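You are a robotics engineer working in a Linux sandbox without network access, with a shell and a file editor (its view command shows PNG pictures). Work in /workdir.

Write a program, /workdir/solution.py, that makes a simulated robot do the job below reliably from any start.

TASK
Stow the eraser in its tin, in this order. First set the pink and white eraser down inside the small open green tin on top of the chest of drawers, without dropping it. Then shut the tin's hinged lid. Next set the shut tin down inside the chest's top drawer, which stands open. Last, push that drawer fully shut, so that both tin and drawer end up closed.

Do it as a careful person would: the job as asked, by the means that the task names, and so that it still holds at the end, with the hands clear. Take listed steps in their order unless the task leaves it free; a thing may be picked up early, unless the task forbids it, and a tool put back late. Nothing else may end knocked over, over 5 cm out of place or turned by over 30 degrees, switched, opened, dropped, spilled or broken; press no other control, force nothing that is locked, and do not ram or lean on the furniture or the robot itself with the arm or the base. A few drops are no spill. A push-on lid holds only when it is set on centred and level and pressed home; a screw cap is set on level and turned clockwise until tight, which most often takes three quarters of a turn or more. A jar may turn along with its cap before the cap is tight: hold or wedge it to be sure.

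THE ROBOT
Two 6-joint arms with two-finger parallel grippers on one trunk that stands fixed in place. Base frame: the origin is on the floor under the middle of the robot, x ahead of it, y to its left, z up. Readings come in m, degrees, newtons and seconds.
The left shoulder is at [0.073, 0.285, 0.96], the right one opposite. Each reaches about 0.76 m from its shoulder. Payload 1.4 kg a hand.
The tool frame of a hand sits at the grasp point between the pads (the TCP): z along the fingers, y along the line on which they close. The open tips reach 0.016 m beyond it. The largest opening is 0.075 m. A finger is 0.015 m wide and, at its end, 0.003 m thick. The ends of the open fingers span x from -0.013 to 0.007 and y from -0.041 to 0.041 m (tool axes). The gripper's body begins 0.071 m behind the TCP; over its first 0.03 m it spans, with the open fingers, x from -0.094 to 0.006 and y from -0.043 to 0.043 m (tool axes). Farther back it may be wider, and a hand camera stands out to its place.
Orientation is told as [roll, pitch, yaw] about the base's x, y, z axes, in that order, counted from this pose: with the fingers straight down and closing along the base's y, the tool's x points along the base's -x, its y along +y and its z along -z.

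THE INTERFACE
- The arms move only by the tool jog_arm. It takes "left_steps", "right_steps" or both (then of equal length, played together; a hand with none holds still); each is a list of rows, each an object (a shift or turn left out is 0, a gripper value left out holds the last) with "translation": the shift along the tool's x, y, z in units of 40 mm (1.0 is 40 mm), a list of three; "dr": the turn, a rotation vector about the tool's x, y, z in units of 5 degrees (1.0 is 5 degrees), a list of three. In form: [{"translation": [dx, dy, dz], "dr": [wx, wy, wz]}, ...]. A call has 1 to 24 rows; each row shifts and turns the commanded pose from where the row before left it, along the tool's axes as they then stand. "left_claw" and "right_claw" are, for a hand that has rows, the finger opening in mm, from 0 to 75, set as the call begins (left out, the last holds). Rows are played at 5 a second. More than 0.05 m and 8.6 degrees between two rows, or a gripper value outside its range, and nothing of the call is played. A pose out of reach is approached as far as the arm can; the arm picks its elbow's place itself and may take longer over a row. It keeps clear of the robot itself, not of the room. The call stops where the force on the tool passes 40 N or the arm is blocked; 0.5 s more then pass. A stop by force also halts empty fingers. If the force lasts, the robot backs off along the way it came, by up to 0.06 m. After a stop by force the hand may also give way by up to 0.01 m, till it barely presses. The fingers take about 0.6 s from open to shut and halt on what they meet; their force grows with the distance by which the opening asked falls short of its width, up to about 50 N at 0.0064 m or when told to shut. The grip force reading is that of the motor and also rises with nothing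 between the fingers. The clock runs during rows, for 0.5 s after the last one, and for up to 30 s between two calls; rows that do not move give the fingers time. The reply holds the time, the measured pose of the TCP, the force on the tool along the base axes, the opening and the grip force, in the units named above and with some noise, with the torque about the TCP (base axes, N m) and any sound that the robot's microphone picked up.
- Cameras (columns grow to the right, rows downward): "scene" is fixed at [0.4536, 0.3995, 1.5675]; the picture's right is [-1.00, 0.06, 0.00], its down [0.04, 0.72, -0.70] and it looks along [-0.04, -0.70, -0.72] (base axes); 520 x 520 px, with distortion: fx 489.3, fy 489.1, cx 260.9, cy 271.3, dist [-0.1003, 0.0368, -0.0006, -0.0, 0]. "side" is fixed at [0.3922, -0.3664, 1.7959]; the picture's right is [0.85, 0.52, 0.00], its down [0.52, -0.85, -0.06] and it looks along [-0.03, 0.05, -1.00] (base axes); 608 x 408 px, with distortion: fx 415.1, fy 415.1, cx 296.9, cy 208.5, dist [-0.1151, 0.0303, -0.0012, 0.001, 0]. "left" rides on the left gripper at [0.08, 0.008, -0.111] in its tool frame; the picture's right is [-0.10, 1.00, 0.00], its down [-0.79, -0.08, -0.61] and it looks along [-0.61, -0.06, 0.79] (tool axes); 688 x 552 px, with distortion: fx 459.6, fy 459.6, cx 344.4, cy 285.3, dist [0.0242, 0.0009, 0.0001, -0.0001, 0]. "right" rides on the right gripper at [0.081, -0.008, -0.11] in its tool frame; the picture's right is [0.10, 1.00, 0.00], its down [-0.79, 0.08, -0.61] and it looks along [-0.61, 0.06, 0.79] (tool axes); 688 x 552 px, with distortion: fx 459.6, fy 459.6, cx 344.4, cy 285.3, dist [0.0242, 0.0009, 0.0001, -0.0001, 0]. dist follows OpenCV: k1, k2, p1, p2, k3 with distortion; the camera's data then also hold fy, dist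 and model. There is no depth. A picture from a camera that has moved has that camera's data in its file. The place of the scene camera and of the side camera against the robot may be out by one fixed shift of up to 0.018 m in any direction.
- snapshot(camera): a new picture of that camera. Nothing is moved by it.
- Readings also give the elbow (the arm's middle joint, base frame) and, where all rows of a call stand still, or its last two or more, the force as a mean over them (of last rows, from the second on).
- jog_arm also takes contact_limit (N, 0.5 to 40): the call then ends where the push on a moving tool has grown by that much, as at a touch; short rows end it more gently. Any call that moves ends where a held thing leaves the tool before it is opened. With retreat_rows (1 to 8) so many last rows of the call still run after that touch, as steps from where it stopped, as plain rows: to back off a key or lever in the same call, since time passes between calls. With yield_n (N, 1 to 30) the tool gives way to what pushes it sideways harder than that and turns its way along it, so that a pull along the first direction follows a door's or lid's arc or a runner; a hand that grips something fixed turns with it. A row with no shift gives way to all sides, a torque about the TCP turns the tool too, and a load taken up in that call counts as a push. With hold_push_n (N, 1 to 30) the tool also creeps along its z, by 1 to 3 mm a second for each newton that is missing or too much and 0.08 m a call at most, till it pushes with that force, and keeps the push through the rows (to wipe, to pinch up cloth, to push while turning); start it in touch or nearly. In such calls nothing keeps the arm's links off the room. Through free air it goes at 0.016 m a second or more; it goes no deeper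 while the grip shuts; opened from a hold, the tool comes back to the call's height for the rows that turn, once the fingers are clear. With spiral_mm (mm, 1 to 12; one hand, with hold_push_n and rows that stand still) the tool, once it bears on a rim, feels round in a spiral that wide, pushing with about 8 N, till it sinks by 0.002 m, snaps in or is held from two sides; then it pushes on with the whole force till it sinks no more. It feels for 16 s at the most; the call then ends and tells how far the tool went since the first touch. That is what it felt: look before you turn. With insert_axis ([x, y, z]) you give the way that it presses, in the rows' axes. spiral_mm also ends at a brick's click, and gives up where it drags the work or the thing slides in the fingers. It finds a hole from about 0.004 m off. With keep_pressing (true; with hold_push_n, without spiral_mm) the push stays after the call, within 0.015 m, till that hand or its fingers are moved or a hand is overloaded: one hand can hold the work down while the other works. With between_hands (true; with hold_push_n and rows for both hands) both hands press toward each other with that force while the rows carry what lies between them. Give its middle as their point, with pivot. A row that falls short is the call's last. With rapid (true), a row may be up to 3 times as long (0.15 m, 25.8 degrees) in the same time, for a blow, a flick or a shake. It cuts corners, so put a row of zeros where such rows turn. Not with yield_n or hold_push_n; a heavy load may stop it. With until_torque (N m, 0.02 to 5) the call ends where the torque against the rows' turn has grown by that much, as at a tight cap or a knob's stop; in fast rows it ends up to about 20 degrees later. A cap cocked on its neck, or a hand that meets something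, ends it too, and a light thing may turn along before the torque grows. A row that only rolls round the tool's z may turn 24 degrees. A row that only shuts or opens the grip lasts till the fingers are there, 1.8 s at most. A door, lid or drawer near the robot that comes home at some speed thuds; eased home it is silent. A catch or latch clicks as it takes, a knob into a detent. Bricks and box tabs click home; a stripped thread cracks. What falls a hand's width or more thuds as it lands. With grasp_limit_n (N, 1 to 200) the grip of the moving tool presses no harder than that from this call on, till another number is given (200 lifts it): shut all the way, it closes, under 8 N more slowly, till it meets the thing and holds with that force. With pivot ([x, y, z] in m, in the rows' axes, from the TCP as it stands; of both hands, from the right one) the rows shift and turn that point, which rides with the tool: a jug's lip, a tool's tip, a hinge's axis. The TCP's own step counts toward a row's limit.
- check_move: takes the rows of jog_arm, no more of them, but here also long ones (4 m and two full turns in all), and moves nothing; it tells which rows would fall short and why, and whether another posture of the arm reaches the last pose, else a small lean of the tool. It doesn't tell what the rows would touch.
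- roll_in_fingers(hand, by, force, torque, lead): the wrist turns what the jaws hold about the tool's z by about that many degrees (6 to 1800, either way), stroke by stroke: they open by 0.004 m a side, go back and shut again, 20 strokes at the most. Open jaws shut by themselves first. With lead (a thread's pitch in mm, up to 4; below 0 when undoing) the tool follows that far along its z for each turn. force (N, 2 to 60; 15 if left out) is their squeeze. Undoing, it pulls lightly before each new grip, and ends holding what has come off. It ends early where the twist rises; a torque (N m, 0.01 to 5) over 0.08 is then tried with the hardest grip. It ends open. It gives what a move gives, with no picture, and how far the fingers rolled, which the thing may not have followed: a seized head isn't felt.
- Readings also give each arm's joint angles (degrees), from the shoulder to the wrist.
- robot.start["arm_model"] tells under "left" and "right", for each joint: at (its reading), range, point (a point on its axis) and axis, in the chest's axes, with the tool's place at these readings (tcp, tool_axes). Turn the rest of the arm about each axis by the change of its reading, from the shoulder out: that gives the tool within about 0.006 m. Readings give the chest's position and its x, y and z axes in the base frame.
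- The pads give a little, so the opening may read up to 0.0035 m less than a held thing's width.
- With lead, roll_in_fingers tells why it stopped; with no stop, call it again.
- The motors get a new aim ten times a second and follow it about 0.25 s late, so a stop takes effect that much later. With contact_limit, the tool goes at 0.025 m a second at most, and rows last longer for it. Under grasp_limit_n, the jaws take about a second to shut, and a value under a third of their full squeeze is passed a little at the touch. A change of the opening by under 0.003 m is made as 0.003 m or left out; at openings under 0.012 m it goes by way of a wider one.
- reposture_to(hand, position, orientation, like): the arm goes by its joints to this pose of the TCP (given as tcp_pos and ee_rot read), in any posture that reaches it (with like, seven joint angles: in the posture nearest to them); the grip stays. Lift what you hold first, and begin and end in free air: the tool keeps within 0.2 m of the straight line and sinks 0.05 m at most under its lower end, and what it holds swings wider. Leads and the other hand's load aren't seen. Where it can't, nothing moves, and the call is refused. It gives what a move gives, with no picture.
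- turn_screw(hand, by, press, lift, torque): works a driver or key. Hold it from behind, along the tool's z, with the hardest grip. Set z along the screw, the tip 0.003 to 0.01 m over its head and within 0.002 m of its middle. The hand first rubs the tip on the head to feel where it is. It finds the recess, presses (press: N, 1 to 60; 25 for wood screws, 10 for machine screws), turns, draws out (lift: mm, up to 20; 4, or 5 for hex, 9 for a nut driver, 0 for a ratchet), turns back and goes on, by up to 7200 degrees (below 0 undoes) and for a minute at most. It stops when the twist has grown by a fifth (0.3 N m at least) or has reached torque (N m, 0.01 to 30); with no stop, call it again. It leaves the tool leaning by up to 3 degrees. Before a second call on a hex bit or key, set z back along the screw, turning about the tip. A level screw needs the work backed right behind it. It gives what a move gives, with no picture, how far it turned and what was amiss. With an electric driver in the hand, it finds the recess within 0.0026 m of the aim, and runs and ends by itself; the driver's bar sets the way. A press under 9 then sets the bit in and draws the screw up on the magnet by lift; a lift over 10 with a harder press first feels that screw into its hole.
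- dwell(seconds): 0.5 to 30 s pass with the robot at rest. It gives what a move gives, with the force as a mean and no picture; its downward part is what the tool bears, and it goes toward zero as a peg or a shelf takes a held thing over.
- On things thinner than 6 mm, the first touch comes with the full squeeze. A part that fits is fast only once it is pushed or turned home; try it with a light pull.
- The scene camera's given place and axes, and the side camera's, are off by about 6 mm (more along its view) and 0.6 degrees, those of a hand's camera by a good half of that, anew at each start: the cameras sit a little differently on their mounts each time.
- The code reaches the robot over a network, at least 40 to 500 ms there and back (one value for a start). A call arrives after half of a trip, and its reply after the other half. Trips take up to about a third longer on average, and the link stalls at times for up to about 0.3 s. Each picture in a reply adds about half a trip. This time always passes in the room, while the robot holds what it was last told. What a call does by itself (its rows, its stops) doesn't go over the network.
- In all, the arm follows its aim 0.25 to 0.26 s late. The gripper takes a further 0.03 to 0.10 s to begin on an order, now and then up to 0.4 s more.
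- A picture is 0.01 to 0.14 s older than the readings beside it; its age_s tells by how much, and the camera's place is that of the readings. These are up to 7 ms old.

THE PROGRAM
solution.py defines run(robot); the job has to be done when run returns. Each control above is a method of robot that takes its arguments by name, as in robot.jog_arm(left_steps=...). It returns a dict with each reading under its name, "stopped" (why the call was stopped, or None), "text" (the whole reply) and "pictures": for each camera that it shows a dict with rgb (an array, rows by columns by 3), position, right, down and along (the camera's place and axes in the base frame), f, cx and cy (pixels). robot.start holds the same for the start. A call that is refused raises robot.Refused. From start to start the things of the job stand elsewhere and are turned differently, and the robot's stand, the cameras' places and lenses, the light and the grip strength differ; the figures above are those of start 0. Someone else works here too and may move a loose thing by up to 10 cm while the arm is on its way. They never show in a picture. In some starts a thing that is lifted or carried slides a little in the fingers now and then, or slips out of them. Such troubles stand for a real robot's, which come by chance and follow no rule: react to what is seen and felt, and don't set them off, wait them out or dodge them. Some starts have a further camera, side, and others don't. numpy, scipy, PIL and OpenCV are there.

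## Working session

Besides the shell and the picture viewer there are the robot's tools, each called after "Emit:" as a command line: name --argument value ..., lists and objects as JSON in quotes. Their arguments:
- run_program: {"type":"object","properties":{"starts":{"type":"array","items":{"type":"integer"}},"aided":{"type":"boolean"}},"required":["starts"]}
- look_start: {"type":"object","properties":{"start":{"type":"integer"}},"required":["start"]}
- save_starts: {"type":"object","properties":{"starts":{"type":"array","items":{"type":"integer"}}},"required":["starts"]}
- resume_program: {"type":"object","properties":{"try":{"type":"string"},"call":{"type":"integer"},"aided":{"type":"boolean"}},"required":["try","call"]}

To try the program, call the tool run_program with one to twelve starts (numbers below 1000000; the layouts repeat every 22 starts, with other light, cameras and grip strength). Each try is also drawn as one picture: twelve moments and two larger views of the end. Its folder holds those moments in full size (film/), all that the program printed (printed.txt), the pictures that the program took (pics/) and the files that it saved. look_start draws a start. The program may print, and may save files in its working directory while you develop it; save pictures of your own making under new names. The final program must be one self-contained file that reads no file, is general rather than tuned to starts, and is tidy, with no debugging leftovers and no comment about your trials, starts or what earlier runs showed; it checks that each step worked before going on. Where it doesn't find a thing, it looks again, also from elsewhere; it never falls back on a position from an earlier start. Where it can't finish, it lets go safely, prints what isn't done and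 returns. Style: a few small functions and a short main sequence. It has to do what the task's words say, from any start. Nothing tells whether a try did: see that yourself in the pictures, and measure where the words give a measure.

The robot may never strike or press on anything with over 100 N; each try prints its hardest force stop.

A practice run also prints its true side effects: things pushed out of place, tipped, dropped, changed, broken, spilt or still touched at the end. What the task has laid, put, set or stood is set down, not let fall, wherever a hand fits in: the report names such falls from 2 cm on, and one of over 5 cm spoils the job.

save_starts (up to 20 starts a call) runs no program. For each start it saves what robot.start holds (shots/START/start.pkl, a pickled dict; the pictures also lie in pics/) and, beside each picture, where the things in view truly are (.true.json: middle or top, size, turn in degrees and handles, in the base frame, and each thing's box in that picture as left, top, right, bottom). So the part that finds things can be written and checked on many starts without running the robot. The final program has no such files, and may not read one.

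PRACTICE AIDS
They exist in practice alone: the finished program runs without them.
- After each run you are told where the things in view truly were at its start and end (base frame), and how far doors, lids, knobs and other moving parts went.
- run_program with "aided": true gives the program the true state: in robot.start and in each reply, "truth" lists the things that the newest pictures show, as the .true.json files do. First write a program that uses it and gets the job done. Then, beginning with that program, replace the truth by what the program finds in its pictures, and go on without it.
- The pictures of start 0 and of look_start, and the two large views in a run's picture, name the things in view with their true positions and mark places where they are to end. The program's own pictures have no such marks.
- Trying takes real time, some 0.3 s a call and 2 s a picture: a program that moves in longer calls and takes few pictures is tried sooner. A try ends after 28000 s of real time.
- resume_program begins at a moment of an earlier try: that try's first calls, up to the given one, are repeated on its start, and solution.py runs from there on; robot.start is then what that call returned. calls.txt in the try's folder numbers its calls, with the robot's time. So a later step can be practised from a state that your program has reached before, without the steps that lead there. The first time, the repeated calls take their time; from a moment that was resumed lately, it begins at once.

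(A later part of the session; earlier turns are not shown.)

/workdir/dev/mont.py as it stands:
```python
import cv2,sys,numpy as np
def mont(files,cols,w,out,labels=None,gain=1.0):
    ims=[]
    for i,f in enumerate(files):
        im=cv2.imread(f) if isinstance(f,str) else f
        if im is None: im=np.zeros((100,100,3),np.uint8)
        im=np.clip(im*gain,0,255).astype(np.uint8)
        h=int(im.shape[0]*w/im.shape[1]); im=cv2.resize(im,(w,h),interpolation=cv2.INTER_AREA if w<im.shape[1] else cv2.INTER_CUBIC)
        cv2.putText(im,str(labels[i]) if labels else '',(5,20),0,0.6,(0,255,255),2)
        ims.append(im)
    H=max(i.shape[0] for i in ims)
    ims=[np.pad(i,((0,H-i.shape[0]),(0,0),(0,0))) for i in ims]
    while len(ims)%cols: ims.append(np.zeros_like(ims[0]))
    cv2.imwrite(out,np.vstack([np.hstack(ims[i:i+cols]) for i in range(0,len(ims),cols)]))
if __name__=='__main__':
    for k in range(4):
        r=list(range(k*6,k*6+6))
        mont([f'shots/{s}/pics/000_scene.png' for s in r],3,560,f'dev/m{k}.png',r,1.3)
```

Emit:
look_start --start 14

```text
clock: 0.0
left_tcp_pos: [0.28, 0.279, 1.0057]
left_ee_rot: [0.2, -0.2, 0.1]
left_ft_force: [-0.5, 0.1, -0.1]
left_torque: [0.03, -0.01, -0.04]
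left_gripper_width: 0.075
left_grip_force: 0.0
left_joint angles: [4.6, -1.5, 0.0, 100.2, 81.1, 90.3, 4.7]
left_elbow: [0.0729, 0.2991, 1.224]
right_tcp_pos: [0.2718, 0.0108, 0.9847]
right_ee_rot: [0.5, 0.1, 0.2]
right_ft_force: [0.4, 0.3, -0.3]
right_torque: [0.03, -0.01, 0.04]
right_gripper_width: 0.075
right_grip_force: 0.0
right_joint angles: [50.3, 29.9, 0.0, 65.6, 84.2, 89.5, 50.1]
right_elbow: [0.1571, -0.1829, 1.189]
chest position: [0.0, 0.0001, 0.9599]
chest axes: [[1.0, 0.0002, 0.0], [-0.0002, 1.0, 0.0], [0.0, 0.0, 1.0]]
pictures: runs/003_start14/pics/000_scene.png, runs/003_start14/pics/000_right.png, runs/003_start14/pics/000_left.png, runs/003_start14/pics/000_side.png
```

View /workdir/runs/003_start14/pics/000_side.png

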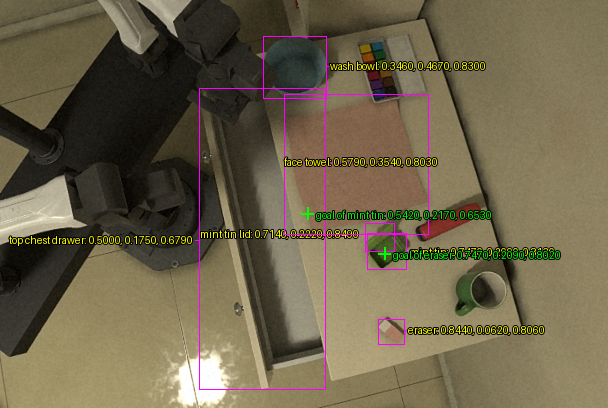

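View /workdir/shots/14/pics/000_right.png

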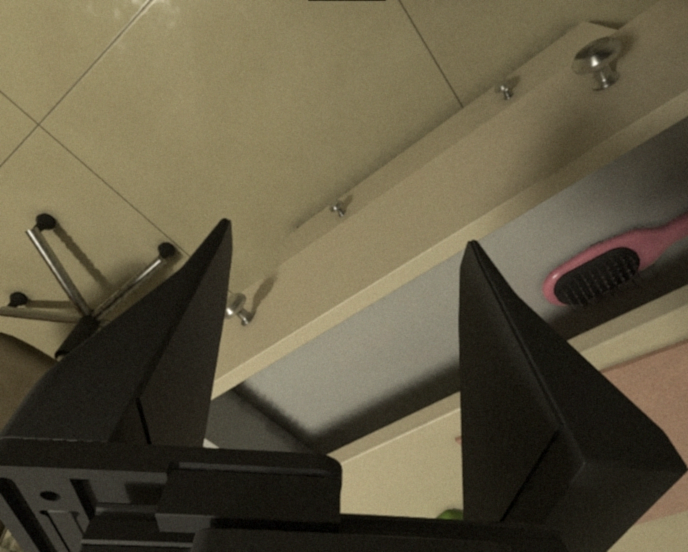

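```bash
cd /workdir; cat > dev/base.py <<'E'
import numpy as np, cv2, pickle, time
from scipy.spatial.transform import Rotation as Ro
np.set_printoptions(precision=4,suppress=True,linewidth=170)
R0=np.diag([-1.,1.,-1.])
def rot(rpy): return Ro.from_euler('xyz',rpy,degrees=True).as_matrix()@R0
def rpy(R): return Ro.from_matrix(R@R0).as_euler('xyz',degrees=True)
def rv(v): return Ro.from_rotvec(v).as_matrix()
def logR(R): return Ro.from_matrix(R).as_rotvec()
LOG=[]
class Arm:
    def __init__(s,robot,h):
        s.robot=robot;s.h=h;s.take(robot.start);s.cp=s.p.copy();s.cR=s.R.copy()
    def take(s,r):
        s.r=r;s.p=np.array(r[s.h+'_tcp_pos']);s.R=rot(r[s.h+'_ee_rot']);s.q=np.array(r[s.h+'_joint angles']);s.F=np.array(r[s.h+'_ft_force'])
    def rows(s,p,R,step=0.03,turn=7,n=None):
        d=np.array(p)-s.cp;w=logR(s.cR.T@R)
        n=n or int(max(1,np.ceil(np.linalg.norm(d)/step),np.ceil(np.degrees(np.linalg.norm(w))/turn)))
        out=[];Rc=s.cR
        for i in range(n):
            out.append({'translation':list(map(float,Rc.T@d/n/0.04)),'dr':list(map(float,np.degrees(w)/n/5))});Rc=Rc@rv(w/n)
        return out
    def go(s,p,R=None,claw=None,step=0.03,turn=7,still=0,tag='',**kw):
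        R=s.cR if R is None else R
        rows=s.rows(p,R,step,turn)+[{}]*still
        for i in range(0,len(rows),24):
            a={s.h+'_steps':rows[i:i+24]}
            if claw is not None:a[s.h+'_claw']=claw
            r=s.robot.jog_arm(**a,**kw);s.take(r)
        s.cp=np.array(p,float);s.cR=R
        print(tag,s.h,'t %.1f'%r['clock'],'cmd',s.cp,'err',(s.p-s.cp)*1e3,np.degrees(logR(s.R@R.T)),'q',s.q,'F',s.F,'w',r[s.h+'_gripper_width'],r['stopped'],list(r.get('pictures',{})))
        return r
    def snap(s,c=None,tag=''):
        r=s.robot.snapshot(camera=c or s.h);s.take(r);LOG.append((tag,r));return r
def dump():
    pickle.dump(LOG,open('log.pkl','wb'))
E
cat dev/base.py - > solution.py <<'E'
def run(robot):
    L=Arm(robot,'left');Rr=Arm(robot,'right')
    r=Rr.go(Rr.cp+[0,0,0.0],still=1);print(r['text']);print(r.keys())
    for k in range(3): Rr.go(Rr.cp+[0,0,0.0],still=1)
    for k in range(4): Rr.go(Rr.cp+[0.002,0,0.0])
    for k in range(4): Rr.go(Rr.cp+[-0.002,0,0.0])
    for k in range(4): Rr.go(Rr.cp+[0,0.002,0.0])
    for k in range(4): Rr.go(Rr.cp+[0,-0.002,0.0])
    for k in range(4): Rr.go(Rr.cp+[0,0,0.002])
    for k in range(4): Rr.go(Rr.cp+[0,0,-0.002])
    L.go([0.33,0.16,1.10],rot([0,0,-60]))
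    L.go([0.33,0.10,1.10],Ro.from_euler('z',-75,degrees=True).as_matrix()@rot([0,-45,0]))
    Rr.go([0.38,-0.12,1.0],rot([0,0,0]))
    r=L.snap();print(r['text'])
    for yaw in (0,45,90,135):
        for c in (75,0):
            Rr.go([0.38,-0.12,1.0],rot([0,0,yaw]),claw=c,still=4)
            L.snap(tag=f'{yaw} {c}')
    for c in (75,50,24,0):
        Rr.go([0.38,-0.12,1.0],rot([0,0,0]),claw=c,still=4)
        Rr.snap(tag=f'own {c}')
    print(robot.check_move(right_steps=[{'translation':[-10,0,0]}])['text'])
    dump()
E
```

```text
(no output)
```

Emit:
run_program --starts '[0]' --aided true

```text
start 0: the program crashed; ended at 27 s after 32 calls; force stops 0; side effects: none; picture: runs/004_start0/film.png
truly, at the start (base frame, m): eraser middle [0.369, -0.628, 0.806], turned 113.0 degrees; mint tin top [0.468, -0.501, 0.802], turned 14.0 degrees; mint tin lid middle [0.465, -0.465, 0.849], turned to 105.0 degrees (shut 0.0, open 105.0); mint tin middle [0.468, -0.501, 0.813], turned 4.0 degrees; top chest drawer inside top [0.5, -0.26, 0.653], turned -135.0 degrees; top chest drawer middle [0.458, -0.217, 0.679], slid to 0.17 (shut 0.0, open 0.343); face towel middle [0.636, -0.296, 0.803], its own corners [[0.841, -0.292, 0.803], [0.64, -0.1, 0.806], [0.44, -0.3, 0.803], [0.646, -0.491, 0.803]], 100% lying open
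truly, at the end (base frame, m): eraser middle [0.369, -0.628, 0.806], turned 113.0 degrees; mint tin top [0.468, -0.501, 0.802], turned 14.0 degrees; mint tin lid middle [0.465, -0.465, 0.849], turned to 105.0 degrees (shut 0.0, open 105.0); mint tin middle [0.468, -0.501, 0.813], turned 4.0 degrees; top chest drawer inside top [0.5, -0.26, 0.653], turned -135.0 degrees; top chest drawer middle [0.458, -0.217, 0.679], slid to 0.17 (shut 0.0, open 0.343); face towel middle [0.636, -0.296, 0.803], its own corners [[0.841, -0.292, 0.803], [0.64, -0.1, 0.806], [0.44, -0.3, 0.803], [0.646, -0.491, 0.803]], 100% lying open; hairbrush middle [0.635, -0.126, 0.673], turned -135.0 degrees; wash bowl middle [0.75, -0.064, 0.83], turned 135.0 degrees
truly, parts that move: mint tin lid turns from 0 (shut) to 105 (open) degrees: 105 at the start, 105 to 105 on the way, 105 at the end; top chest drawer slides from 0 (shut) to 343 (open) mm: 170 at the start, 170 to 170 on the way, 170 at the end
md [ 0.2647 -0.2913  0.9856] err [ 0.1  0.9 -1.7] [-0.   0.3 -0.2] q [  1.9  -4.8   0.  108.3  76.7  89.5   1.9] F [-0.9  0.5 -1.7] w 0.0751 None []
 right t 17.8 cmd [ 0.2647 -0.2913  0.9876] err [-1.4  0.6 -2.5] [-0.   0.6 -0.2] q [  1.8  -4.8   0.  108.2  77.2  89.5   1.9] F [ 0.6  0.8 -2.7] w 0.0751 None []
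 right t 18.5 cmd [ 0.2647 -0.2913  0.9896] err [-1.7  0.7 -3.4] [-0.   0.7 -0.2] q [  1.8  -4.8   0.  107.9  77.6  89.5   1.9] F [-0.4  1.6 -2.1] w 0.0751 None []
 right t 19.3 cmd [ 0.2647 -0.2913  0.9916] err [-1.1  0.6 -2.8] [-0.   0.6 -0.2] q [  1.8  -4.8   0.  107.3  78.   89.5   1.9] F [ 0.3  0.7 -1.9] w 0.0751 None []
 right t 20.1 cmd [ 0.2647 -0.2913  0.9896] err [-0.7  0.6 -0.9] [-0.   0.5 -0.2] q [  1.8  -4.8   0.  107.4  78.   89.5   1.9] F [0.7 0.8 0.1] w 0.0751 None []
 right t 20.8 cmd [ 0.2647 -0.2913  0.9876] err [0.3 0.7 0.7] [-0.   0.2 -0.2] q [  1.8  -4.8   0.  107.4  77.6  89.5   1.9] F [2.4 1.1 2. ] w 0.0751 None []
 right t 21.6 cmd [ 0.2647 -0.2913  0.9856] err [0.1 0.8 0.7] [-0.   0.2 -0.2] q [  1.8  -4.8   0.  107.9  77.2  89.5   1.9] F [3.6 2.5 2.5] w 0.0751 None []
 right t 22.4 cmd [ 0.2647 -0.2913  0.9836] err [0.7 0.7 0.8] [-0.   0.1 -0.2] q [  1.8  -4.8   0.  108.3  76.6  89.5   1.9] F [2.2 0.3 1.1] w 0.0751 None []
 left t 23.4 cmd [0.33 0.16 1.1 ] err [ -47.5 -141.   -99.5] [-0.1314  0.3477 48.8004] q [47.3 28.3  0.  64.4 87.3 89.7 36.2] F [ 4.5 -6.9  2.2] w 0.0751 None []
 left t 25.3 cmd [0.33 0.1  1.1 ] err [  -0.8 -118.6  -94.5] [-0.1373  0.6473 49.1353] q [ 55.4   4.2   0.  102.5  32.4 109.9  22.2] F [ 1.6 -4.6  1.5] w 0.0751 None []
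 right t 27.3 cmd [ 0.38 -0.12  1.  ] err [-1.8 -1.1 -1.2] [ 0.4004 -0.4996  0.1017] q [26.2 30.7  0.  61.1 87.6 89.8 26.1] F [ 0.3 -0.7  0.1] w 0.0751 None []
Traceback (most recent call last):
  File "solution.py", line 49, in run
    r=L.snap();print(r['text'])
  File "solution.py", line 33, in snap
    r=s.robot.snapshot(camera=c or s.h);s.take(r);LOG.append((tag,r));return r
                                        ~~~~~~^^^
  File "solution.py", line 14, in take
    s.r=r;s.p=np.array(r[s.h+'_tcp_pos']);s.R=rot(r[s.h+'_ee_rot']);s.q=np.array(r[s.h+'_joint angles']);s.F=np.array(r[s.h+'_ft_force'])
                       ~^^^^^^^^^^^^^^^^
KeyError: 'left_tcp_pos'
```

```bash
cd /workdir; ls -R runs/004_start0 | head -40; cat runs/004_start0/printed.txt | cut -c1-220; head -5 runs/004_start0/calls.txt | cut -c1-400
```

```text
runs/004_start0:
calls.txt
film
film.png
pics
printed.txt
solution.py

runs/004_start0/film:
00_0s.png
01_6s.png
02_6s.png
03_11s.png
04_11s.png
05_16s.png
06_16s.png
07_22s.png
08_22s.png
09_27s.png
10_27s.png
11_27s.png

runs/004_start0/pics:
000_left.json
000_left.png
000_right.json
000_right.png
000_scene.json
000_scene.png
000_side.json
000_side.png
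037_left.json
037_left.png
 right t 1.1 cmd [ 0.2647 -0.2913  0.9836] err [ 0.  -0.1  0. ] [0. 0. 0.] q [  1.6  -5.1   0.  108.6  76.4  89.5   1.6] F [0.2 0.4 0.5] w 0.0751 None []
clock: 1.1
left_tcp_pos: [0.2723, -0.0124, 0.9867]
left_ee_rot: [-0.6, -0.1, -0.2]
left_ft_force: [0.4, -0.1, -0.5]
left_mean force: [0.02, -0.17, 0.13]
left_torque: [0.0, 0.01, 0.02]
left_gripper_width: 0.0751
left_grip_force: 0.0
left_joint angles: [50.5, 30.2, 0.0, 64.8, 84.5, 89.6, 50.3]
left_elbow: [0.157, 0.1822, 1.1881]
right_tcp_pos: [0.2647, -0.2914, 0.9836]
right_ee_rot: [0.5, 0.0, 0.1]
right_ft_force: [0.2, 0.4, 0.5]
right_mean force: [0.01, -0.19, -0.3]
right_torque: [0.0, 0.03, -0.02]
right_gripper_width: 0.0751
right_grip_force: 0.0
right_joint angles: [1.6, -5.1, 0.0, 108.6, 76.4, 89.5, 1.6]
right_elbow: [0.057, -0.3001, 1.223]
right joints allow a turn about the tool's z of: [120.0, -130.0]
chest position: [-0.0001, -0.0, 0.9598]
chest axes: [[1.0, 0.0, 0.0], [0.0, 1.0, 0.0], [0.0, 0.0, 1.0]]
dict_keys(['stopped', 'text', 'clock', 'left_tcp_pos', 'left_ee_rot', 'left_ft_force', 'left_mean force', 'left_torque', 'left_gripper_width', 'left_grip_force', 'left_joint angles', 'left_elbow', 'right_tcp_pos', 'right
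 right t 2.0 cmd [ 0.2647 -0.2913  0.9836] err [ 0.  -0.1  0. ] [0. 0. 0.] q [  1.7  -5.1   0.  108.6  76.4  89.5   1.6] F [ 0.2 -0.1 -0.7] w 0.0751 None []
 right t 3.0 cmd [ 0.2647 -0.2913  0.9836] err [ 0.  -0.1  0. ] [0. 0. 0.] q [  1.7  -5.1   0.  108.6  76.4  89.5   1.6] F [ 0.  -0.5  0. ] w 0.0751 None []
 right t 4.0 cmd [ 0.2647 -0.2913  0.9836] err [ 0.  -0.1  0. ] [0. 0. 0.] q [  1.7  -5.1   0.  108.6  76.4  89.5   1.6] F [ 0.3 -0.4 -0.1] w 0.0751 None []
 right t 4.8 cmd [ 0.2667 -0.2913  0.9836] err [-1.8 -0.3 -0.1] [-0.0002  0.1     0.    ] q [  1.6  -5.    0.  108.6  76.4  89.5   1.5] F [-2.6 -0.1 -1.7] w 0.0751 None []
 right t 5.5 cmd [ 0.2687 -0.2913  0.9836] err [-2.6 -0.6 -0.9] [-0.0003  0.3    -0.1   ] q [  1.6  -4.5   0.  108.4  76.4  89.5   1.5] F [-2.2 -0.2 -2.8] w 0.0751 None []
 right t 6.3 cmd [ 0.2707 -0.2913  0.9836] err [-2.5  0.  -0.6] [-0.0005  0.3     0.    ] q [  1.7  -4.1   0.  107.9  76.5  89.5   1.6] F [-4.   0.6 -2.4] w 0.0751 None []
 right t 7.0 cmd [ 0.2727 -0.2913  0.9836] err [-2.7  0.  -0.6] [-0.0008  0.3     0.1   ] q [  1.7  -3.7   0.  107.5  76.4  89.5   1.6] F [-2.7 -1.7 -0.4] w 0.0751 None []
 right t 7.8 cmd [ 0.2707 -0.2913  0.9836] err [-0.9 -0.4 -0.6] [-0.0005  0.3     0.    ] q [  1.6  -3.7   0.  107.5  76.4  89.5   1.5] F [-1.1  0.1  0.3] w 0.0751 None []
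 right t 8.6 cmd [ 0.2687 -0.2913  0.9836] err [ 1.  -0.3 -0.5] [-0.0005  0.3     0.    ] q [  1.6  -3.7   0.  107.6  76.4  89.5   1.5] F [ 2.3 -1.5  0. ] w 0.0751 None []
 right t 9.3 cmd [ 0.2667 -0.2913  0.9836] err [ 2.1 -0.1  0.3] [0. 0. 0.] q [  1.7  -4.2   0.  107.7  76.4  89.5   1.6] F [3.3 0.7 1.5] w 0.0751 None []
 right t 10.1 cmd [ 0.2647 -0.2913  0.9836] err [2.2 0.  0.1] [0. 0. 0.] q [  1.7  -4.6   0.  108.2  76.4  89.5   1.6] F [ 2.9 -0.2  1.3] w 0.0751 None []
 right t 10.9 cmd [ 0.2647 -0.2893  0.9836] err [ 2.1 -0.8  0.1] [-0.  -0.   0.1] q [  2.   -4.6   0.  108.2  76.4  89.5   1.8] F [ 2.  -0.5  1.3] w 0.0751 None []
 right t 11.6 cmd [ 0.2647 -0.2873  0.9836] err [ 2.2 -0.8  0. ] [-0.  -0.   0.2] q [  2.4  -4.6   0.  108.2  76.4  89.5   2.2] F [ 2.2 -1.2  1.5] w 0.0751 None []
 right t 12.4 cmd [ 0.2647 -0.2853  0.9836] err [ 1.9 -0.8  0.2] [-0.  -0.   0.2] q [  2.9  -4.6   0.  108.2  76.4  89.5   2.6] F [ 2.6 -2.6  0.3] w 0.0751 None []
 right t 13.2 cmd [ 0.2647 -0.2833  0.9836] err [ 1.8 -0.3 -0.1] [-0.0003  0.1     0.2   ] q [  3.4  -4.6   0.  108.2  76.4  89.5   3.1] F [ 2.9 -0.4  1.4] w 0.0751 None []
 right t 13.9 cmd [ 0.2647 -0.2853  0.9836] err [ 1.2  0.3 -0.2] [-0.0002  0.1     0.    ] q [  3.1  -4.7   0.  108.3  76.4  89.5   3. ] F [4.4 1.7 2.3] w 0.0751 None []
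 right t 14.7 cmd [ 0.2647 -0.2873  0.9836] err [ 1.3  0.5 -0.3] [-0.0001  0.1    -0.1   ] q [  2.7  -4.7   0.  108.3  76.4  89.5   2.7] F [1.3 1.4 1.8] w 0.0751 None []
 right t 15.5 cmd [ 0.2647 -0.2893  0.9836] err [ 1.3  0.8 -0.5] [-0.0001  0.1    -0.1   ] q [  2.3  -4.7   0.  108.4  76.4  89.5   2.3] F [2.7 1.4 1.5] w 0.0751 None []
 right t 16.2 cmd [ 0.2647 -0.2913  0.9836] err [ 1.4  0.6 -0.4] [-0.   0.1 -0.2] q [  1.8  -4.7   0.  108.4  76.4  89.5   1.9] F [2.3 1.3 1.6] w 0.0751 None []
 right t 17.0 cmd [ 0.2647 -0.2913  0.9856] err [ 0.1  0.9 -1.7] [-0.   0.3 -0.2] q [  1.9  -4.8   0.  108.3  76.7  89.5   1.9] F [-0.9  0.5 -1.7] w 0.0751 None []
 right t 17.8 cmd [ 0.2647 -0.2913  0.9876] err [-1.4  0.6 -2.5] [-0.   0.6 -0.2] q [  1.8  -4.8   0.  108.2  77.2  89.5   1.9] F [ 0.6  0.8 -2.7] w 0.0751 None []
 right t 18.5 cmd [ 0.2647 -0.2913  0.9896] err [-1.7  0.7 -3.4] [-0.   0.7 -0.2] q [  1.8  -4.8   0.  107.9  77.6  89.5   1.9] F [-0.4  1.6 -2.1] w 0.0751 None []
 right t 19.3 cmd [ 0.2647 -0.2913  0.9916] err [-1.1  0.6 -2.8] [-0.   0.6 -0.2] q [  1.8  -4.8   0.  107.3  78.   89.5   1.9] F [ 0.3  0.7 -1.9] w 0.0751 None []
 right t 20.1 cmd [ 0.2647 -0.2913  0.9896] err [-0.7  0.6 -0.9] [-0.   0.5 -0.2] q [  1.8  -4.8   0.  107.4  78.   89.5   1.9] F [0.7 0.8 0.1] w 0.0751 None []
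 right t 20.8 cmd [ 0.2647 -0.2913  0.9876] err [0.3 0.7 0.7] [-0.   0.2 -0.2] q [  1.8  -4.8   0.  107.4  77.6  89.5   1.9] F [2.4 1.1 2. ] w 0.0751 None []
 right t 21.6 cmd [ 0.2647 -0.2913  0.9856] err [0.1 0.8 0.7] [-0.   0.2 -0.2] q [  1.8  -4.8   0.  107.9  77.2  89.5   1.9] F [3.6 2.5 2.5] w 0.0751 None []
 right t 22.4 cmd [ 0.2647 -0.2913  0.9836] err [0.7 0.7 0.8] [-0.   0.1 -0.2] q [  1.8  -4.8   0.  108.3  76.6  89.5   1.9] F [2.2 0.3 1.1] w 0.0751 None []
 left t 23.4 cmd [0.33 0.16 1.1 ] err [ -47.5 -141.   -99.5] [-0.1314  0.3477 48.8004] q [47.3 28.3  0.  64.4 87.3 89.7 36.2] F [ 4.5 -6.9  2.2] w 0.0751 None []
 left t 25.3 cmd [0.33 0.1  1.1 ] err [  -0.8 -118.6  -94.5] [-0.1373  0.6473 49.1353] q [ 55.4   4.2   0.  102.5  32.4 109.9  22.2] F [ 1.6 -4.6  1.5] w 0.0751 None []
 right t 27.3 cmd [ 0.38 -0.12  1.  ] err [-1.8 -1.1 -1.2] [ 0.4004 -0.4996  0.1017] q [26.2 30.7  0.  61.1 87.6 89.8 26.1] F [ 0.3 -0.7  0.1] w 0.0751 None []
Traceback (most recent call last):
  File "solution.py", line 49, in run
    r=L.snap();print(r['text'])
  File "solution.py", line 33, in snap
    r=s.robot.snapshot(camera=c or s.h);s.take(r);LOG.append((tag,r));return r
                                        ~~~~~~^^^
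  File "solution.py", line 14, in take
    s.r=r;s.p=np.array(r[s.h+'_tcp_pos']);s.R=rot(r[s.h+'_ee_rot']);s.q=np.array(r[s.h+'_joint angles']);s.F=np.array(r[s.h+'_ft_force'])
                       ~^^^^^^^^^^^^^^^^
KeyError: 'left_tcp_pos'
1 1.1 s jog_arm
2 2.0 s jog_arm
3 3.0 s jog_arm
4 4.0 s jog_arm
5 4.8 s jog_arm
```

```bash
cd /workdir; cat > dev/base.py <<'E'
import numpy as np, cv2, pickle, time
from scipy.spatial.transform import Rotation as Ro
np.set_printoptions(precision=4,suppress=True,linewidth=170)
R0=np.diag([-1.,1.,-1.])
def rot(rpy): return Ro.from_euler('xyz',rpy,degrees=True).as_matrix()@R0
def rpy(R): return Ro.from_matrix(R@R0).as_euler('xyz',degrees=True)
def rv(v): return Ro.from_rotvec(v).as_matrix()
def logR(R): return Ro.from_matrix(R).as_rotvec()
def Rx(a): return rv([np.radians(a),0,0])
def Ry(a): return rv([0,np.radians(a),0])
def Rz(a): return rv([0,0,np.radians(a)])
BASE={'left':np.array([.06,.3,.96]),'right':np.array([.06,-.3,.96])}
TOOL=np.array([.044,0,.1663]);L1=.264;L2=np.hypot(.06,.245);A2=np.degrees(np.arctan2(.06,.245))
LO=np.array([-140,-88,2,-88,-88,-118.]);HI=np.array([140,118,175,88,88,118.])
def canon(h,q):
    s=1 if h=='right' else -1
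    return np.array([s*q[0],q[1],q[3],q[4],s*(q[5]-90),s*q[6]])
def fk(h,q):
    R=Rz(q[0]);p=BASE[h]+R@[.02,0,0];R=R@Ry(q[1]);p=p+R@[0,0,L1];R=R@Ry(q[2]);p=p+R@[-.06,0,.245];R=R@Ry(q[3]);p=p+R@[0,0,.074];R=R@Rx(q[4])@Rz(q[5])
    return p+R@TOOL,R
def ik(h,p,R,margin=2):
    w=np.array(p)-R@TOOL-BASE[h];q1=np.degrees(np.arctan2(w[1],w[0]))
    ph,be,ga=Ro.from_matrix(Rz(-q1)@R).as_euler('YXZ',degrees=True);ph=(ph+45)%360-45
    x=np.hypot(w[0],w[1])-.02-.074*np.sin(np.radians(ph));z=w[2]-.074*np.cos(np.radians(ph))
    c=(x*x+z*z-L1*L1-L2*L2)/(2*L1*L2)
    if abs(c)>=1:return None
    e=np.arccos(c);q2=np.degrees(np.arctan2(x,z)-np.arctan2(L2*np.sin(e),L1+L2*c));q3=np.degrees(e)+A2
    q=np.array([q1,q2,q3,ph-q2-q3,be,ga])
    return q if np.all(q>LO+margin) and np.all(q<HI-margin) else None
LOG=[]
class Arm:
    def __init__(s,robot,h):
        s.robot=robot;s.h=h;s.take(robot.start);s.cp=s.p.copy();s.cR=s.R.copy()
    def take(s,r):
        s.r=r;s.p=np.array(r[s.h+'_tcp_pos']);s.R=rot(r[s.h+'_ee_rot']);s.q=canon(s.h,r[s.h+'_joint angles']);s.F=np.array(r[s.h+'_ft_force'])
    def play(s,poses,claw=None,still=0,tag='',**kw):
        rows=[]
        for p,R in poses:
            rows.append({'translation':list(map(float,s.cR.T@(p-s.cp)/0.04)),'dr':list(map(float,np.degrees(logR(s.cR.T@R))/5))});s.cp=np.array(p,float);s.cR=R
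        rows+=[{}]*still
        for i in range(0,len(rows),24):
            a={s.h+'_steps':rows[i:i+24]}
            if claw is not None:a[s.h+'_claw']=claw
            r=s.robot.jog_arm(**a,**kw);s.take(r)
            if r['stopped']: break
        print(tag,s.h,'t %.1f'%r['clock'],'cmd',s.cp,'err',np.round((s.p-s.cp)*1e3,1),np.round(np.degrees(logR(s.R@s.cR.T)),1),'q',s.q,'F',s.F,'w',r[s.h+'_gripper_width'],r['stopped'])
        return r
    def go(s,p,R=None,step=0.03,turn=7,**kw):
        R=s.cR if R is None else R
        d=np.array(p)-s.cp;w=logR(s.cR.T@R)
        n=int(max(1,np.ceil(np.linalg.norm(d)/step),np.ceil(np.degrees(np.linalg.norm(w))/turn)))
        return s.play([(s.cp+d*i/n,s.cR@rv(w*i/n)) for i in range(1,n+1)],**kw)
    def goq(s,q,**kw):
        q0=ik(s.h,s.cp,s.cR,-3);n=1
        while True:
            P=[fk(s.h,q0+(q-q0)*i/n) for i in range(n+1)]
            if all(np.linalg.norm(a[0]-b[0])<.04 and np.linalg.norm(logR(a[1].T@b[1]))<np.radians(8) for a,b in zip(P,P[1:])):break
            n+=1
        return s.play(P[1:],**kw)
    def goj(s,p,R,**kw):
        q=ik(s.h,p,R)
        if q is None: print('unreachable',p,rpy(R));return None
        return s.goq(q,**kw)
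    def snap(s,c=None,tag=''):
        r=s.robot.snapshot(camera=c or s.h);LOG.append((tag,s.h,{k:v for k,v in s.r.items() if k!='pictures'},r,(s.cp,s.cR)));return r
def dump():
    pickle.dump(LOG,open('log.pkl','wb'))
E
cat dev/base.py - > solution.py <<'E'
def run(robot):
    L=Arm(robot,'left');Rr=Arm(robot,'right')
    for A in (L,Rr): print(fk(A.h,A.q)[0],A.p,ik(A.h,A.p,A.R),A.q)
    L.goj([0.40,0.11,1.10],Rz(-80)@rot([0,-45,0]))
    Rr.goj([0.40,-0.14,1.0],rot([0,-10,0]))
    r=L.snap();print(r['text'],r.keys())
    for yaw in (0,45,90,-45,-90):
        for c in (75,0):
            Rr.goj([0.40,-0.14,0.97],rot([0,0,yaw]),claw=c,still=4)
            L.snap(tag=f'{yaw} {c}')
    for c in (75,50,24,0):
        Rr.goj([0.38,-0.14,0.97],rot([0,0,0]),claw=c,still=4)
        Rr.snap(tag=f'own {c}')
    print(robot.check_move(right_steps=[{'translation':[-10,0,0]}])['text'])
    dump()
E
python3 -c "
exec(open('dev/base.py').read())
print(ik('left',[0.40,0.11,1.10],Rz(-80)@rot([0,-45,0])))
for yaw in (0,45,90,-45,-90):print(ik('right',[0.40,-0.14,0.97],rot([0,0,yaw])))
"
```

```text
[-17.8789  12.6381  68.2272  74.0737  38.685   53.199 ]
[22.6199 33.4597 63.4586 83.0817  0.     22.6199]
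[ 27.2472  33.8659  62.815   83.3191   0.     -17.7528]
[ 30.9638  28.2329  71.5023  80.2648   0.     -59.0362]
[19.1521 27.3058 72.8826 79.8117  0.     64.1521]
[ 18.8384  19.2425  84.2799  76.4775   0.     108.8384]
```

Emit:
run_program --starts '[0]' --aided true

```text
start 0: the program ran to its end; ended at 41 s after 32 calls; force stops 0; side effects: none; picture: runs/005_start0/film.png
truly, at the start (base frame, m): eraser middle [0.369, -0.628, 0.806], turned 113.0 degrees; mint tin top [0.468, -0.501, 0.802], turned 14.0 degrees; mint tin lid middle [0.465, -0.465, 0.849], turned to 105.0 degrees (shut 0.0, open 105.0); mint tin middle [0.468, -0.501, 0.813], turned 4.0 degrees; top chest drawer inside top [0.5, -0.26, 0.653], turned -135.0 degrees; top chest drawer middle [0.458, -0.217, 0.679], slid to 0.17 (shut 0.0, open 0.343); face towel middle [0.636, -0.296, 0.803], its own corners [[0.841, -0.292, 0.803], [0.64, -0.1, 0.806], [0.44, -0.3, 0.803], [0.646, -0.491, 0.803]], 100% lying open
truly, at the end (base frame, m): eraser middle [0.369, -0.628, 0.806], turned 113.0 degrees; mint tin top [0.468, -0.501, 0.802], turned 14.0 degrees; mint tin lid middle [0.465, -0.465, 0.849], turned to 105.0 degrees (shut 0.0, open 105.0); mint tin middle [0.468, -0.501, 0.813], turned 4.0 degrees; top chest drawer inside top [0.5, -0.26, 0.653], turned -135.0 degrees; top chest drawer middle [0.458, -0.217, 0.679], slid to 0.17 (shut 0.0, open 0.343); face towel middle [0.636, -0.296, 0.803], its own corners [[0.841, -0.292, 0.803], [0.64, -0.1, 0.806], [0.44, -0.3, 0.803], [0.646, -0.491, 0.803]], 100% lying open; hairbrush middle [0.635, -0.126, 0.673], turned -135.0 degrees; wash bowl middle [0.75, -0.064, 0.83], turned 135.0 degrees
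truly, parts that move: mint tin lid turns from 0 (shut) to 105 (open) degrees: 105 at the start, 105 to 105 on the way, 105 at the end; top chest drawer slides from 0 (shut) to 343 (open) mm: 170 at the start, 170 to 170 on the way, 170 at the end
0.4  0.11 1.1 ] err [ 0.2 -0.9 -4.4] [0.5 0.9 0.2] q [-18.2  13.2  68.2  74.2  38.2  52.7] F [-0.3 -0.7 -0.4] w 0.0751 None
 right t 5.4 cmd [ 0.4  -0.14  1.  ] err [-1.6 -0.1  1.9] [0.4 0.  0.2] q [24.2 23.9 69.6 77.2  3.7 23.8] F [-7.1 -4.5 -4.8] w 0.0751 None
taken dict_keys(['stopped', 'text', 'taken', 'truth', 'pictures'])
 right t 7.3 cmd [ 0.4  -0.14  0.97] err [-1.3 -0.5  2.4] [-0.  -0.4 -0.1] q [22.7 32.8 63.9 83.   0.2 22.7] F [-5.  -2.  -1.6] w 0.0751 None
 right t 9.4 cmd [ 0.4  -0.14  0.97] err [-1.1 -0.7  2. ] [-0.1 -0.2 -0.1] q [22.6 33.  63.7 83.1  0.1 22.7] F [-5.3 -1.4 -2.1] w 0.0 None
 right t 12.1 cmd [ 0.4  -0.14  0.97] err [-0.9 -2.5  2.3] [-0.1 -0.1 -0.5] q [ 27.   33.3  63.1  83.5   0.1 -17.5] F [-5.1 -3.2 -1.1] w 0.0751 None
 right t 14.1 cmd [ 0.4  -0.14  0.97] err [-0.7 -1.7  2. ] [-0.  -0.3 -0.4] q [ 27.1  33.3  63.1  83.3   0.1 -17.5] F [ 1.9 -0.4  1.6] w 0.0 None
 right t 16.8 cmd [ 0.4  -0.14  0.97] err [ 0.4 -1.3 -2.7] [-0.2  0.3 -0.4] q [ 30.8  28.6  71.6  80.2   0.  -58.8] F [4.  3.2 1. ] w 0.0751 None
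 right t 19.1 cmd [ 0.4  -0.14  0.97] err [ 0.2 -0.1 -2.7] [-0.3  0.3 -0.1] q [ 31.   28.6  71.6  80.2   0.1 -58.9] F [2.6 1.9 0.6] w 0.0 None
 right t 24.0 cmd [ 0.4  -0.14  0.97] err [ 0.2  1.5 -3.4] [-0.2  0.5  0.8] q [19.4 28.2 72.4 80.   0.1 63.6] F [3.7 1.6 1.2] w 0.0748 None
 right t 26.1 cmd [ 0.4  -0.14  0.97] err [ 0.1  0.6 -3.5] [-0.2  0.5  0.4] q [19.3 28.  72.8 79.8  0.  63.8] F [2.7 1.7 0.2] w 0.0 None
 right t 28.8 cmd [ 0.4  -0.14  0.97] err [-0.2  0.7 -3.1] [-0.1  0.5  0.5] q [ 18.9  19.8  84.2  76.5  -0.1 108.4] F [2.7 1.5 0.3] w 0.0751 None
 right t 31.0 cmd [ 0.4  -0.14  0.97] err [ 0.   0.6 -3.1] [-0.1  0.5  0.3] q [ 18.9  19.8  84.2  76.5  -0.1 108.6] F [3.  1.7 0.4] w 0.0 None
 right t 34.9 cmd [ 0.38 -0.14  0.97] err [ 0.  -1.3  0.9] [-0.  -0.1 -0.5] q [23.5 28.3 71.3 80.4  0.  24. ] F [-0.2 -0.1  0.1] w 0.0745 None
 right t 36.8 cmd [ 0.38 -0.14  0.97] err [ 0.  -1.3  0.8] [ 0.1 -0.1 -0.5] q [23.5 28.3 71.3 80.4  0.  24. ] F [-0.5  0.7 -0.1] w 0.0497 None
 right t 38.9 cmd [ 0.38 -0.14  0.97] err [ 0.  -1.2  0.8] [ 0.1 -0.1 -0.5] q [23.5 28.3 71.3 80.4  0.  24. ] F [ 0.1 -0.5  0.9] w 0.0235 None
 right t 40.8 cmd [ 0.38 -0.14  0.97] err [ 0.  -1.2  0.8] [ 0.1 -0.1 -0.4] q [23.5 28.3 71.3 80.4  0.  24. ] F [-0.6 -0.2  0. ] w 0.0 None
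right hand would fall short: row 1 (row 1: joint 4 at its end (1 is at the shoulder); short by 0.351 m and 0.0 degrees; no clear posture reaches the last pose from here)
```

```bash
cd /workdir; head -3 runs/005_start0/printed.txt; ls runs/005_start0; python3 -c "
import sys,pickle; sys.path.insert(0,'dev')
from mont import mont
L=pickle.load(open('runs/005_start0/log.pkl','rb'))
ims=[list(l[3]['pictures'].values())[0]['rgb'][...,::-1] for l in L]
import numpy as np
g=lambda i:(255*(i/255.)**0.6).astype(np.uint8)
mont([g(i) for i in ims[1:7]],3,560,'dev/m0.png',[l[0] for l in L[1:7]])
mont([g(i) for i in ims[7:]],4,420,'dev/m1.png',[l[0] for l in L[7:]])
"
```

```text
[ 0.2724 -0.0123  0.9862] [ 0.2723 -0.0124  0.9867] [-50.5217  30.1934  64.7004  84.5806   0.3061 -50.3226] [-50.5  30.2  64.8  84.5   0.3 -50.3]
[ 0.265  -0.2912  0.9837] [ 0.2647 -0.2913  0.9836] [  1.6872  -5.0951 108.6431  76.4382  -0.4998   1.5872] [  1.7  -5.1 108.6  76.4  -0.5   1.6]
 left t 3.6 cmd [0.4  0.11 1.1 ] err [ 0.2 -0.9 -4.4] [0.5 0.9 0.2] q [-18.2  13.2  68.2  74.2  38.2  52.7] F [-0.3 -0.7 -0.4] w 0.0751 None
calls.txt
film
film.png
log.pkl
pics
printed.txt
solution.py
```

View /workdir/dev/m0.png

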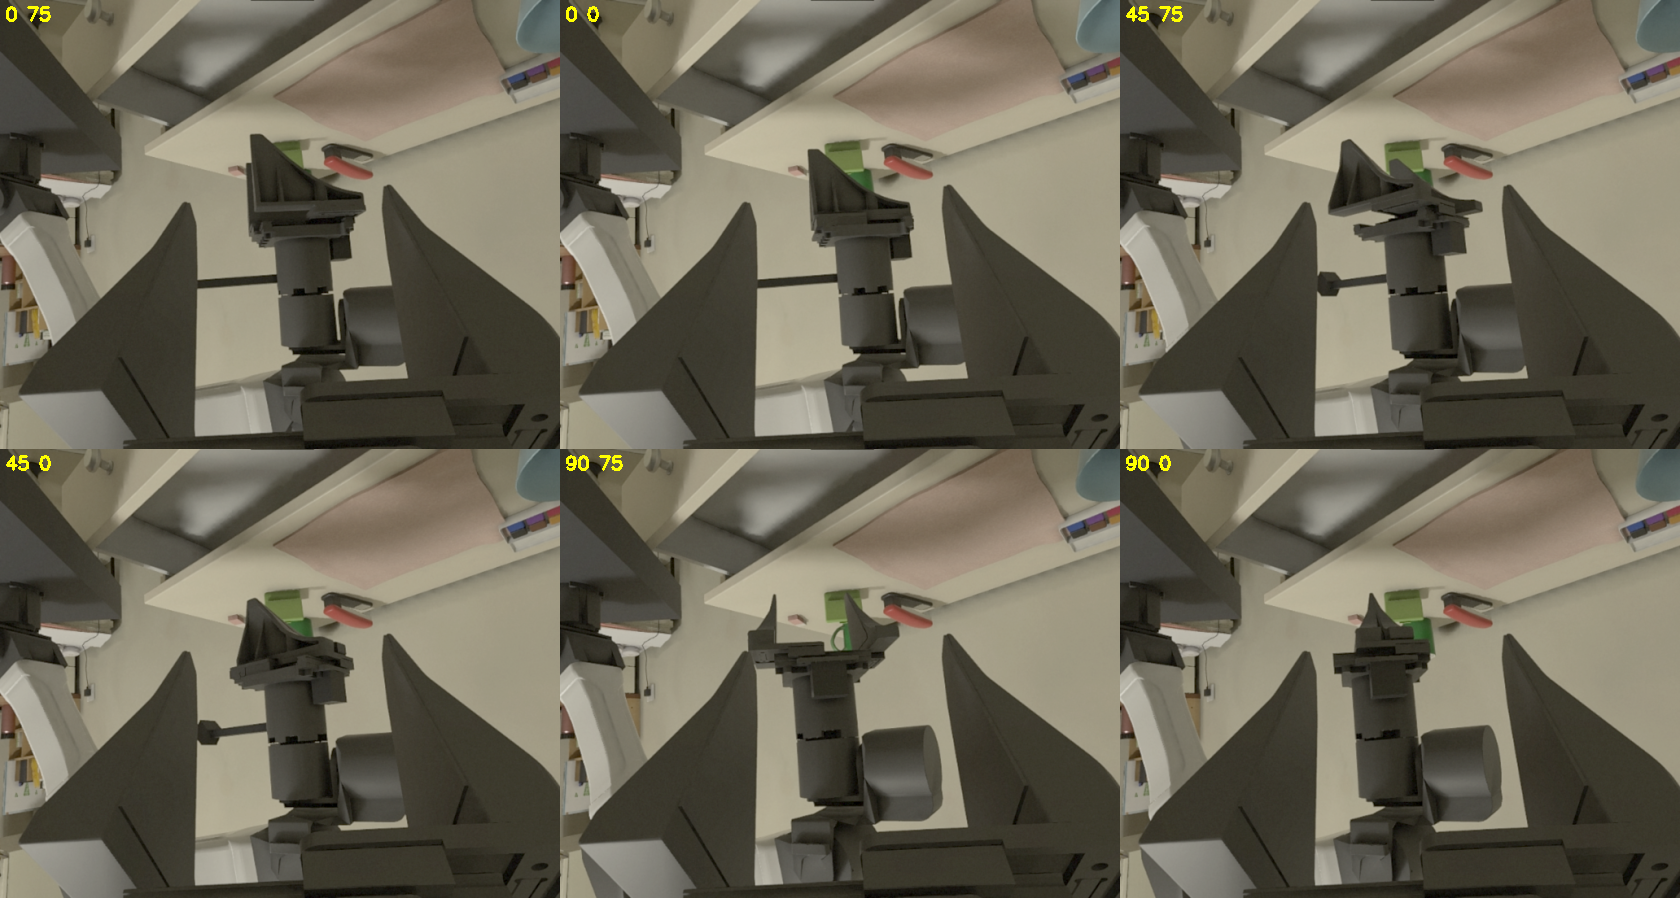

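View /workdir/dev/m1.png

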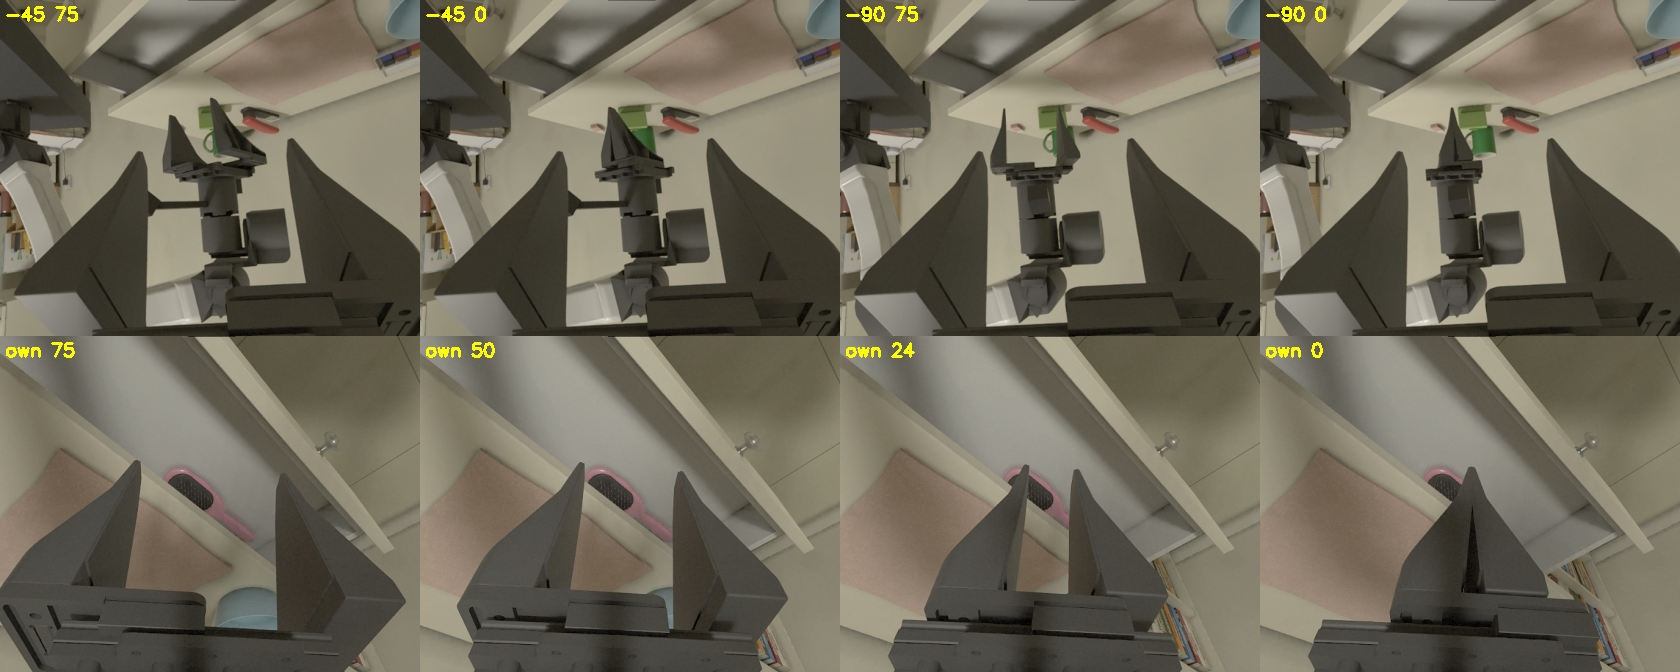

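```bash
cd /workdir; cat >> dev/base.py <<'E'
def truth(r,T=None):
    T={} if T is None else T
    tr=r['truth']
    if isinstance(tr,dict): tr=tr.get('things',tr)
    for t in tr: T[t['name']+('_in' if 'top' in t else '')]=t
    return T
def lean(h,p,yaw,tilt):
    d=np.array(p)[:2]-BASE[h][:2];d/=np.linalg.norm(d)
    return rv(np.radians(tilt)*np.array([d[1],-d[0],0]))@rot([0,0,yaw])
E
cat dev/base.py - > solution.py <<'E'
def run(robot):
    A=Arm(robot,'right');T=truth(robot.start)
    tin=np.array(T['mint tin']['centre']);er=np.array(T['eraser']['centre'])
    ax=np.array(T['top chest drawer']['axis']);H=np.mean(T['top chest drawer']['handles'],0)
    edge=H-ax*.15+np.cross([0,0,1],-ax)*-.25
    rng=np.random.default_rng(int(abs(tin[0]*1000)))
    LOG.append(('start',None,None,robot.start,None))
    for name,c,z in (('tin',tin,.92),('mid',(tin+er)/2,.96),('edge',edge,.97)):
        az=np.degrees(np.arctan2(c[1]+.3,c[0]-.06))
        for g in ((0,40,80,110,50,-10,-50,-85,-110,-40) if name=='tin' else (0,70,-70,10)):
            for tilt in range(int(rng.integers(0,20)),45,3):
                p=np.r_[c[:2]+rng.normal(0,.008,2),z+rng.uniform(0,.02)];R=lean('right',p,az+g,tilt)
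                if ik('right',p,R,3) is not None:
                    A.goj(p,R,tag=name);A.snap(tag=name);break
    dump()
E
```

```text
(no output)
```

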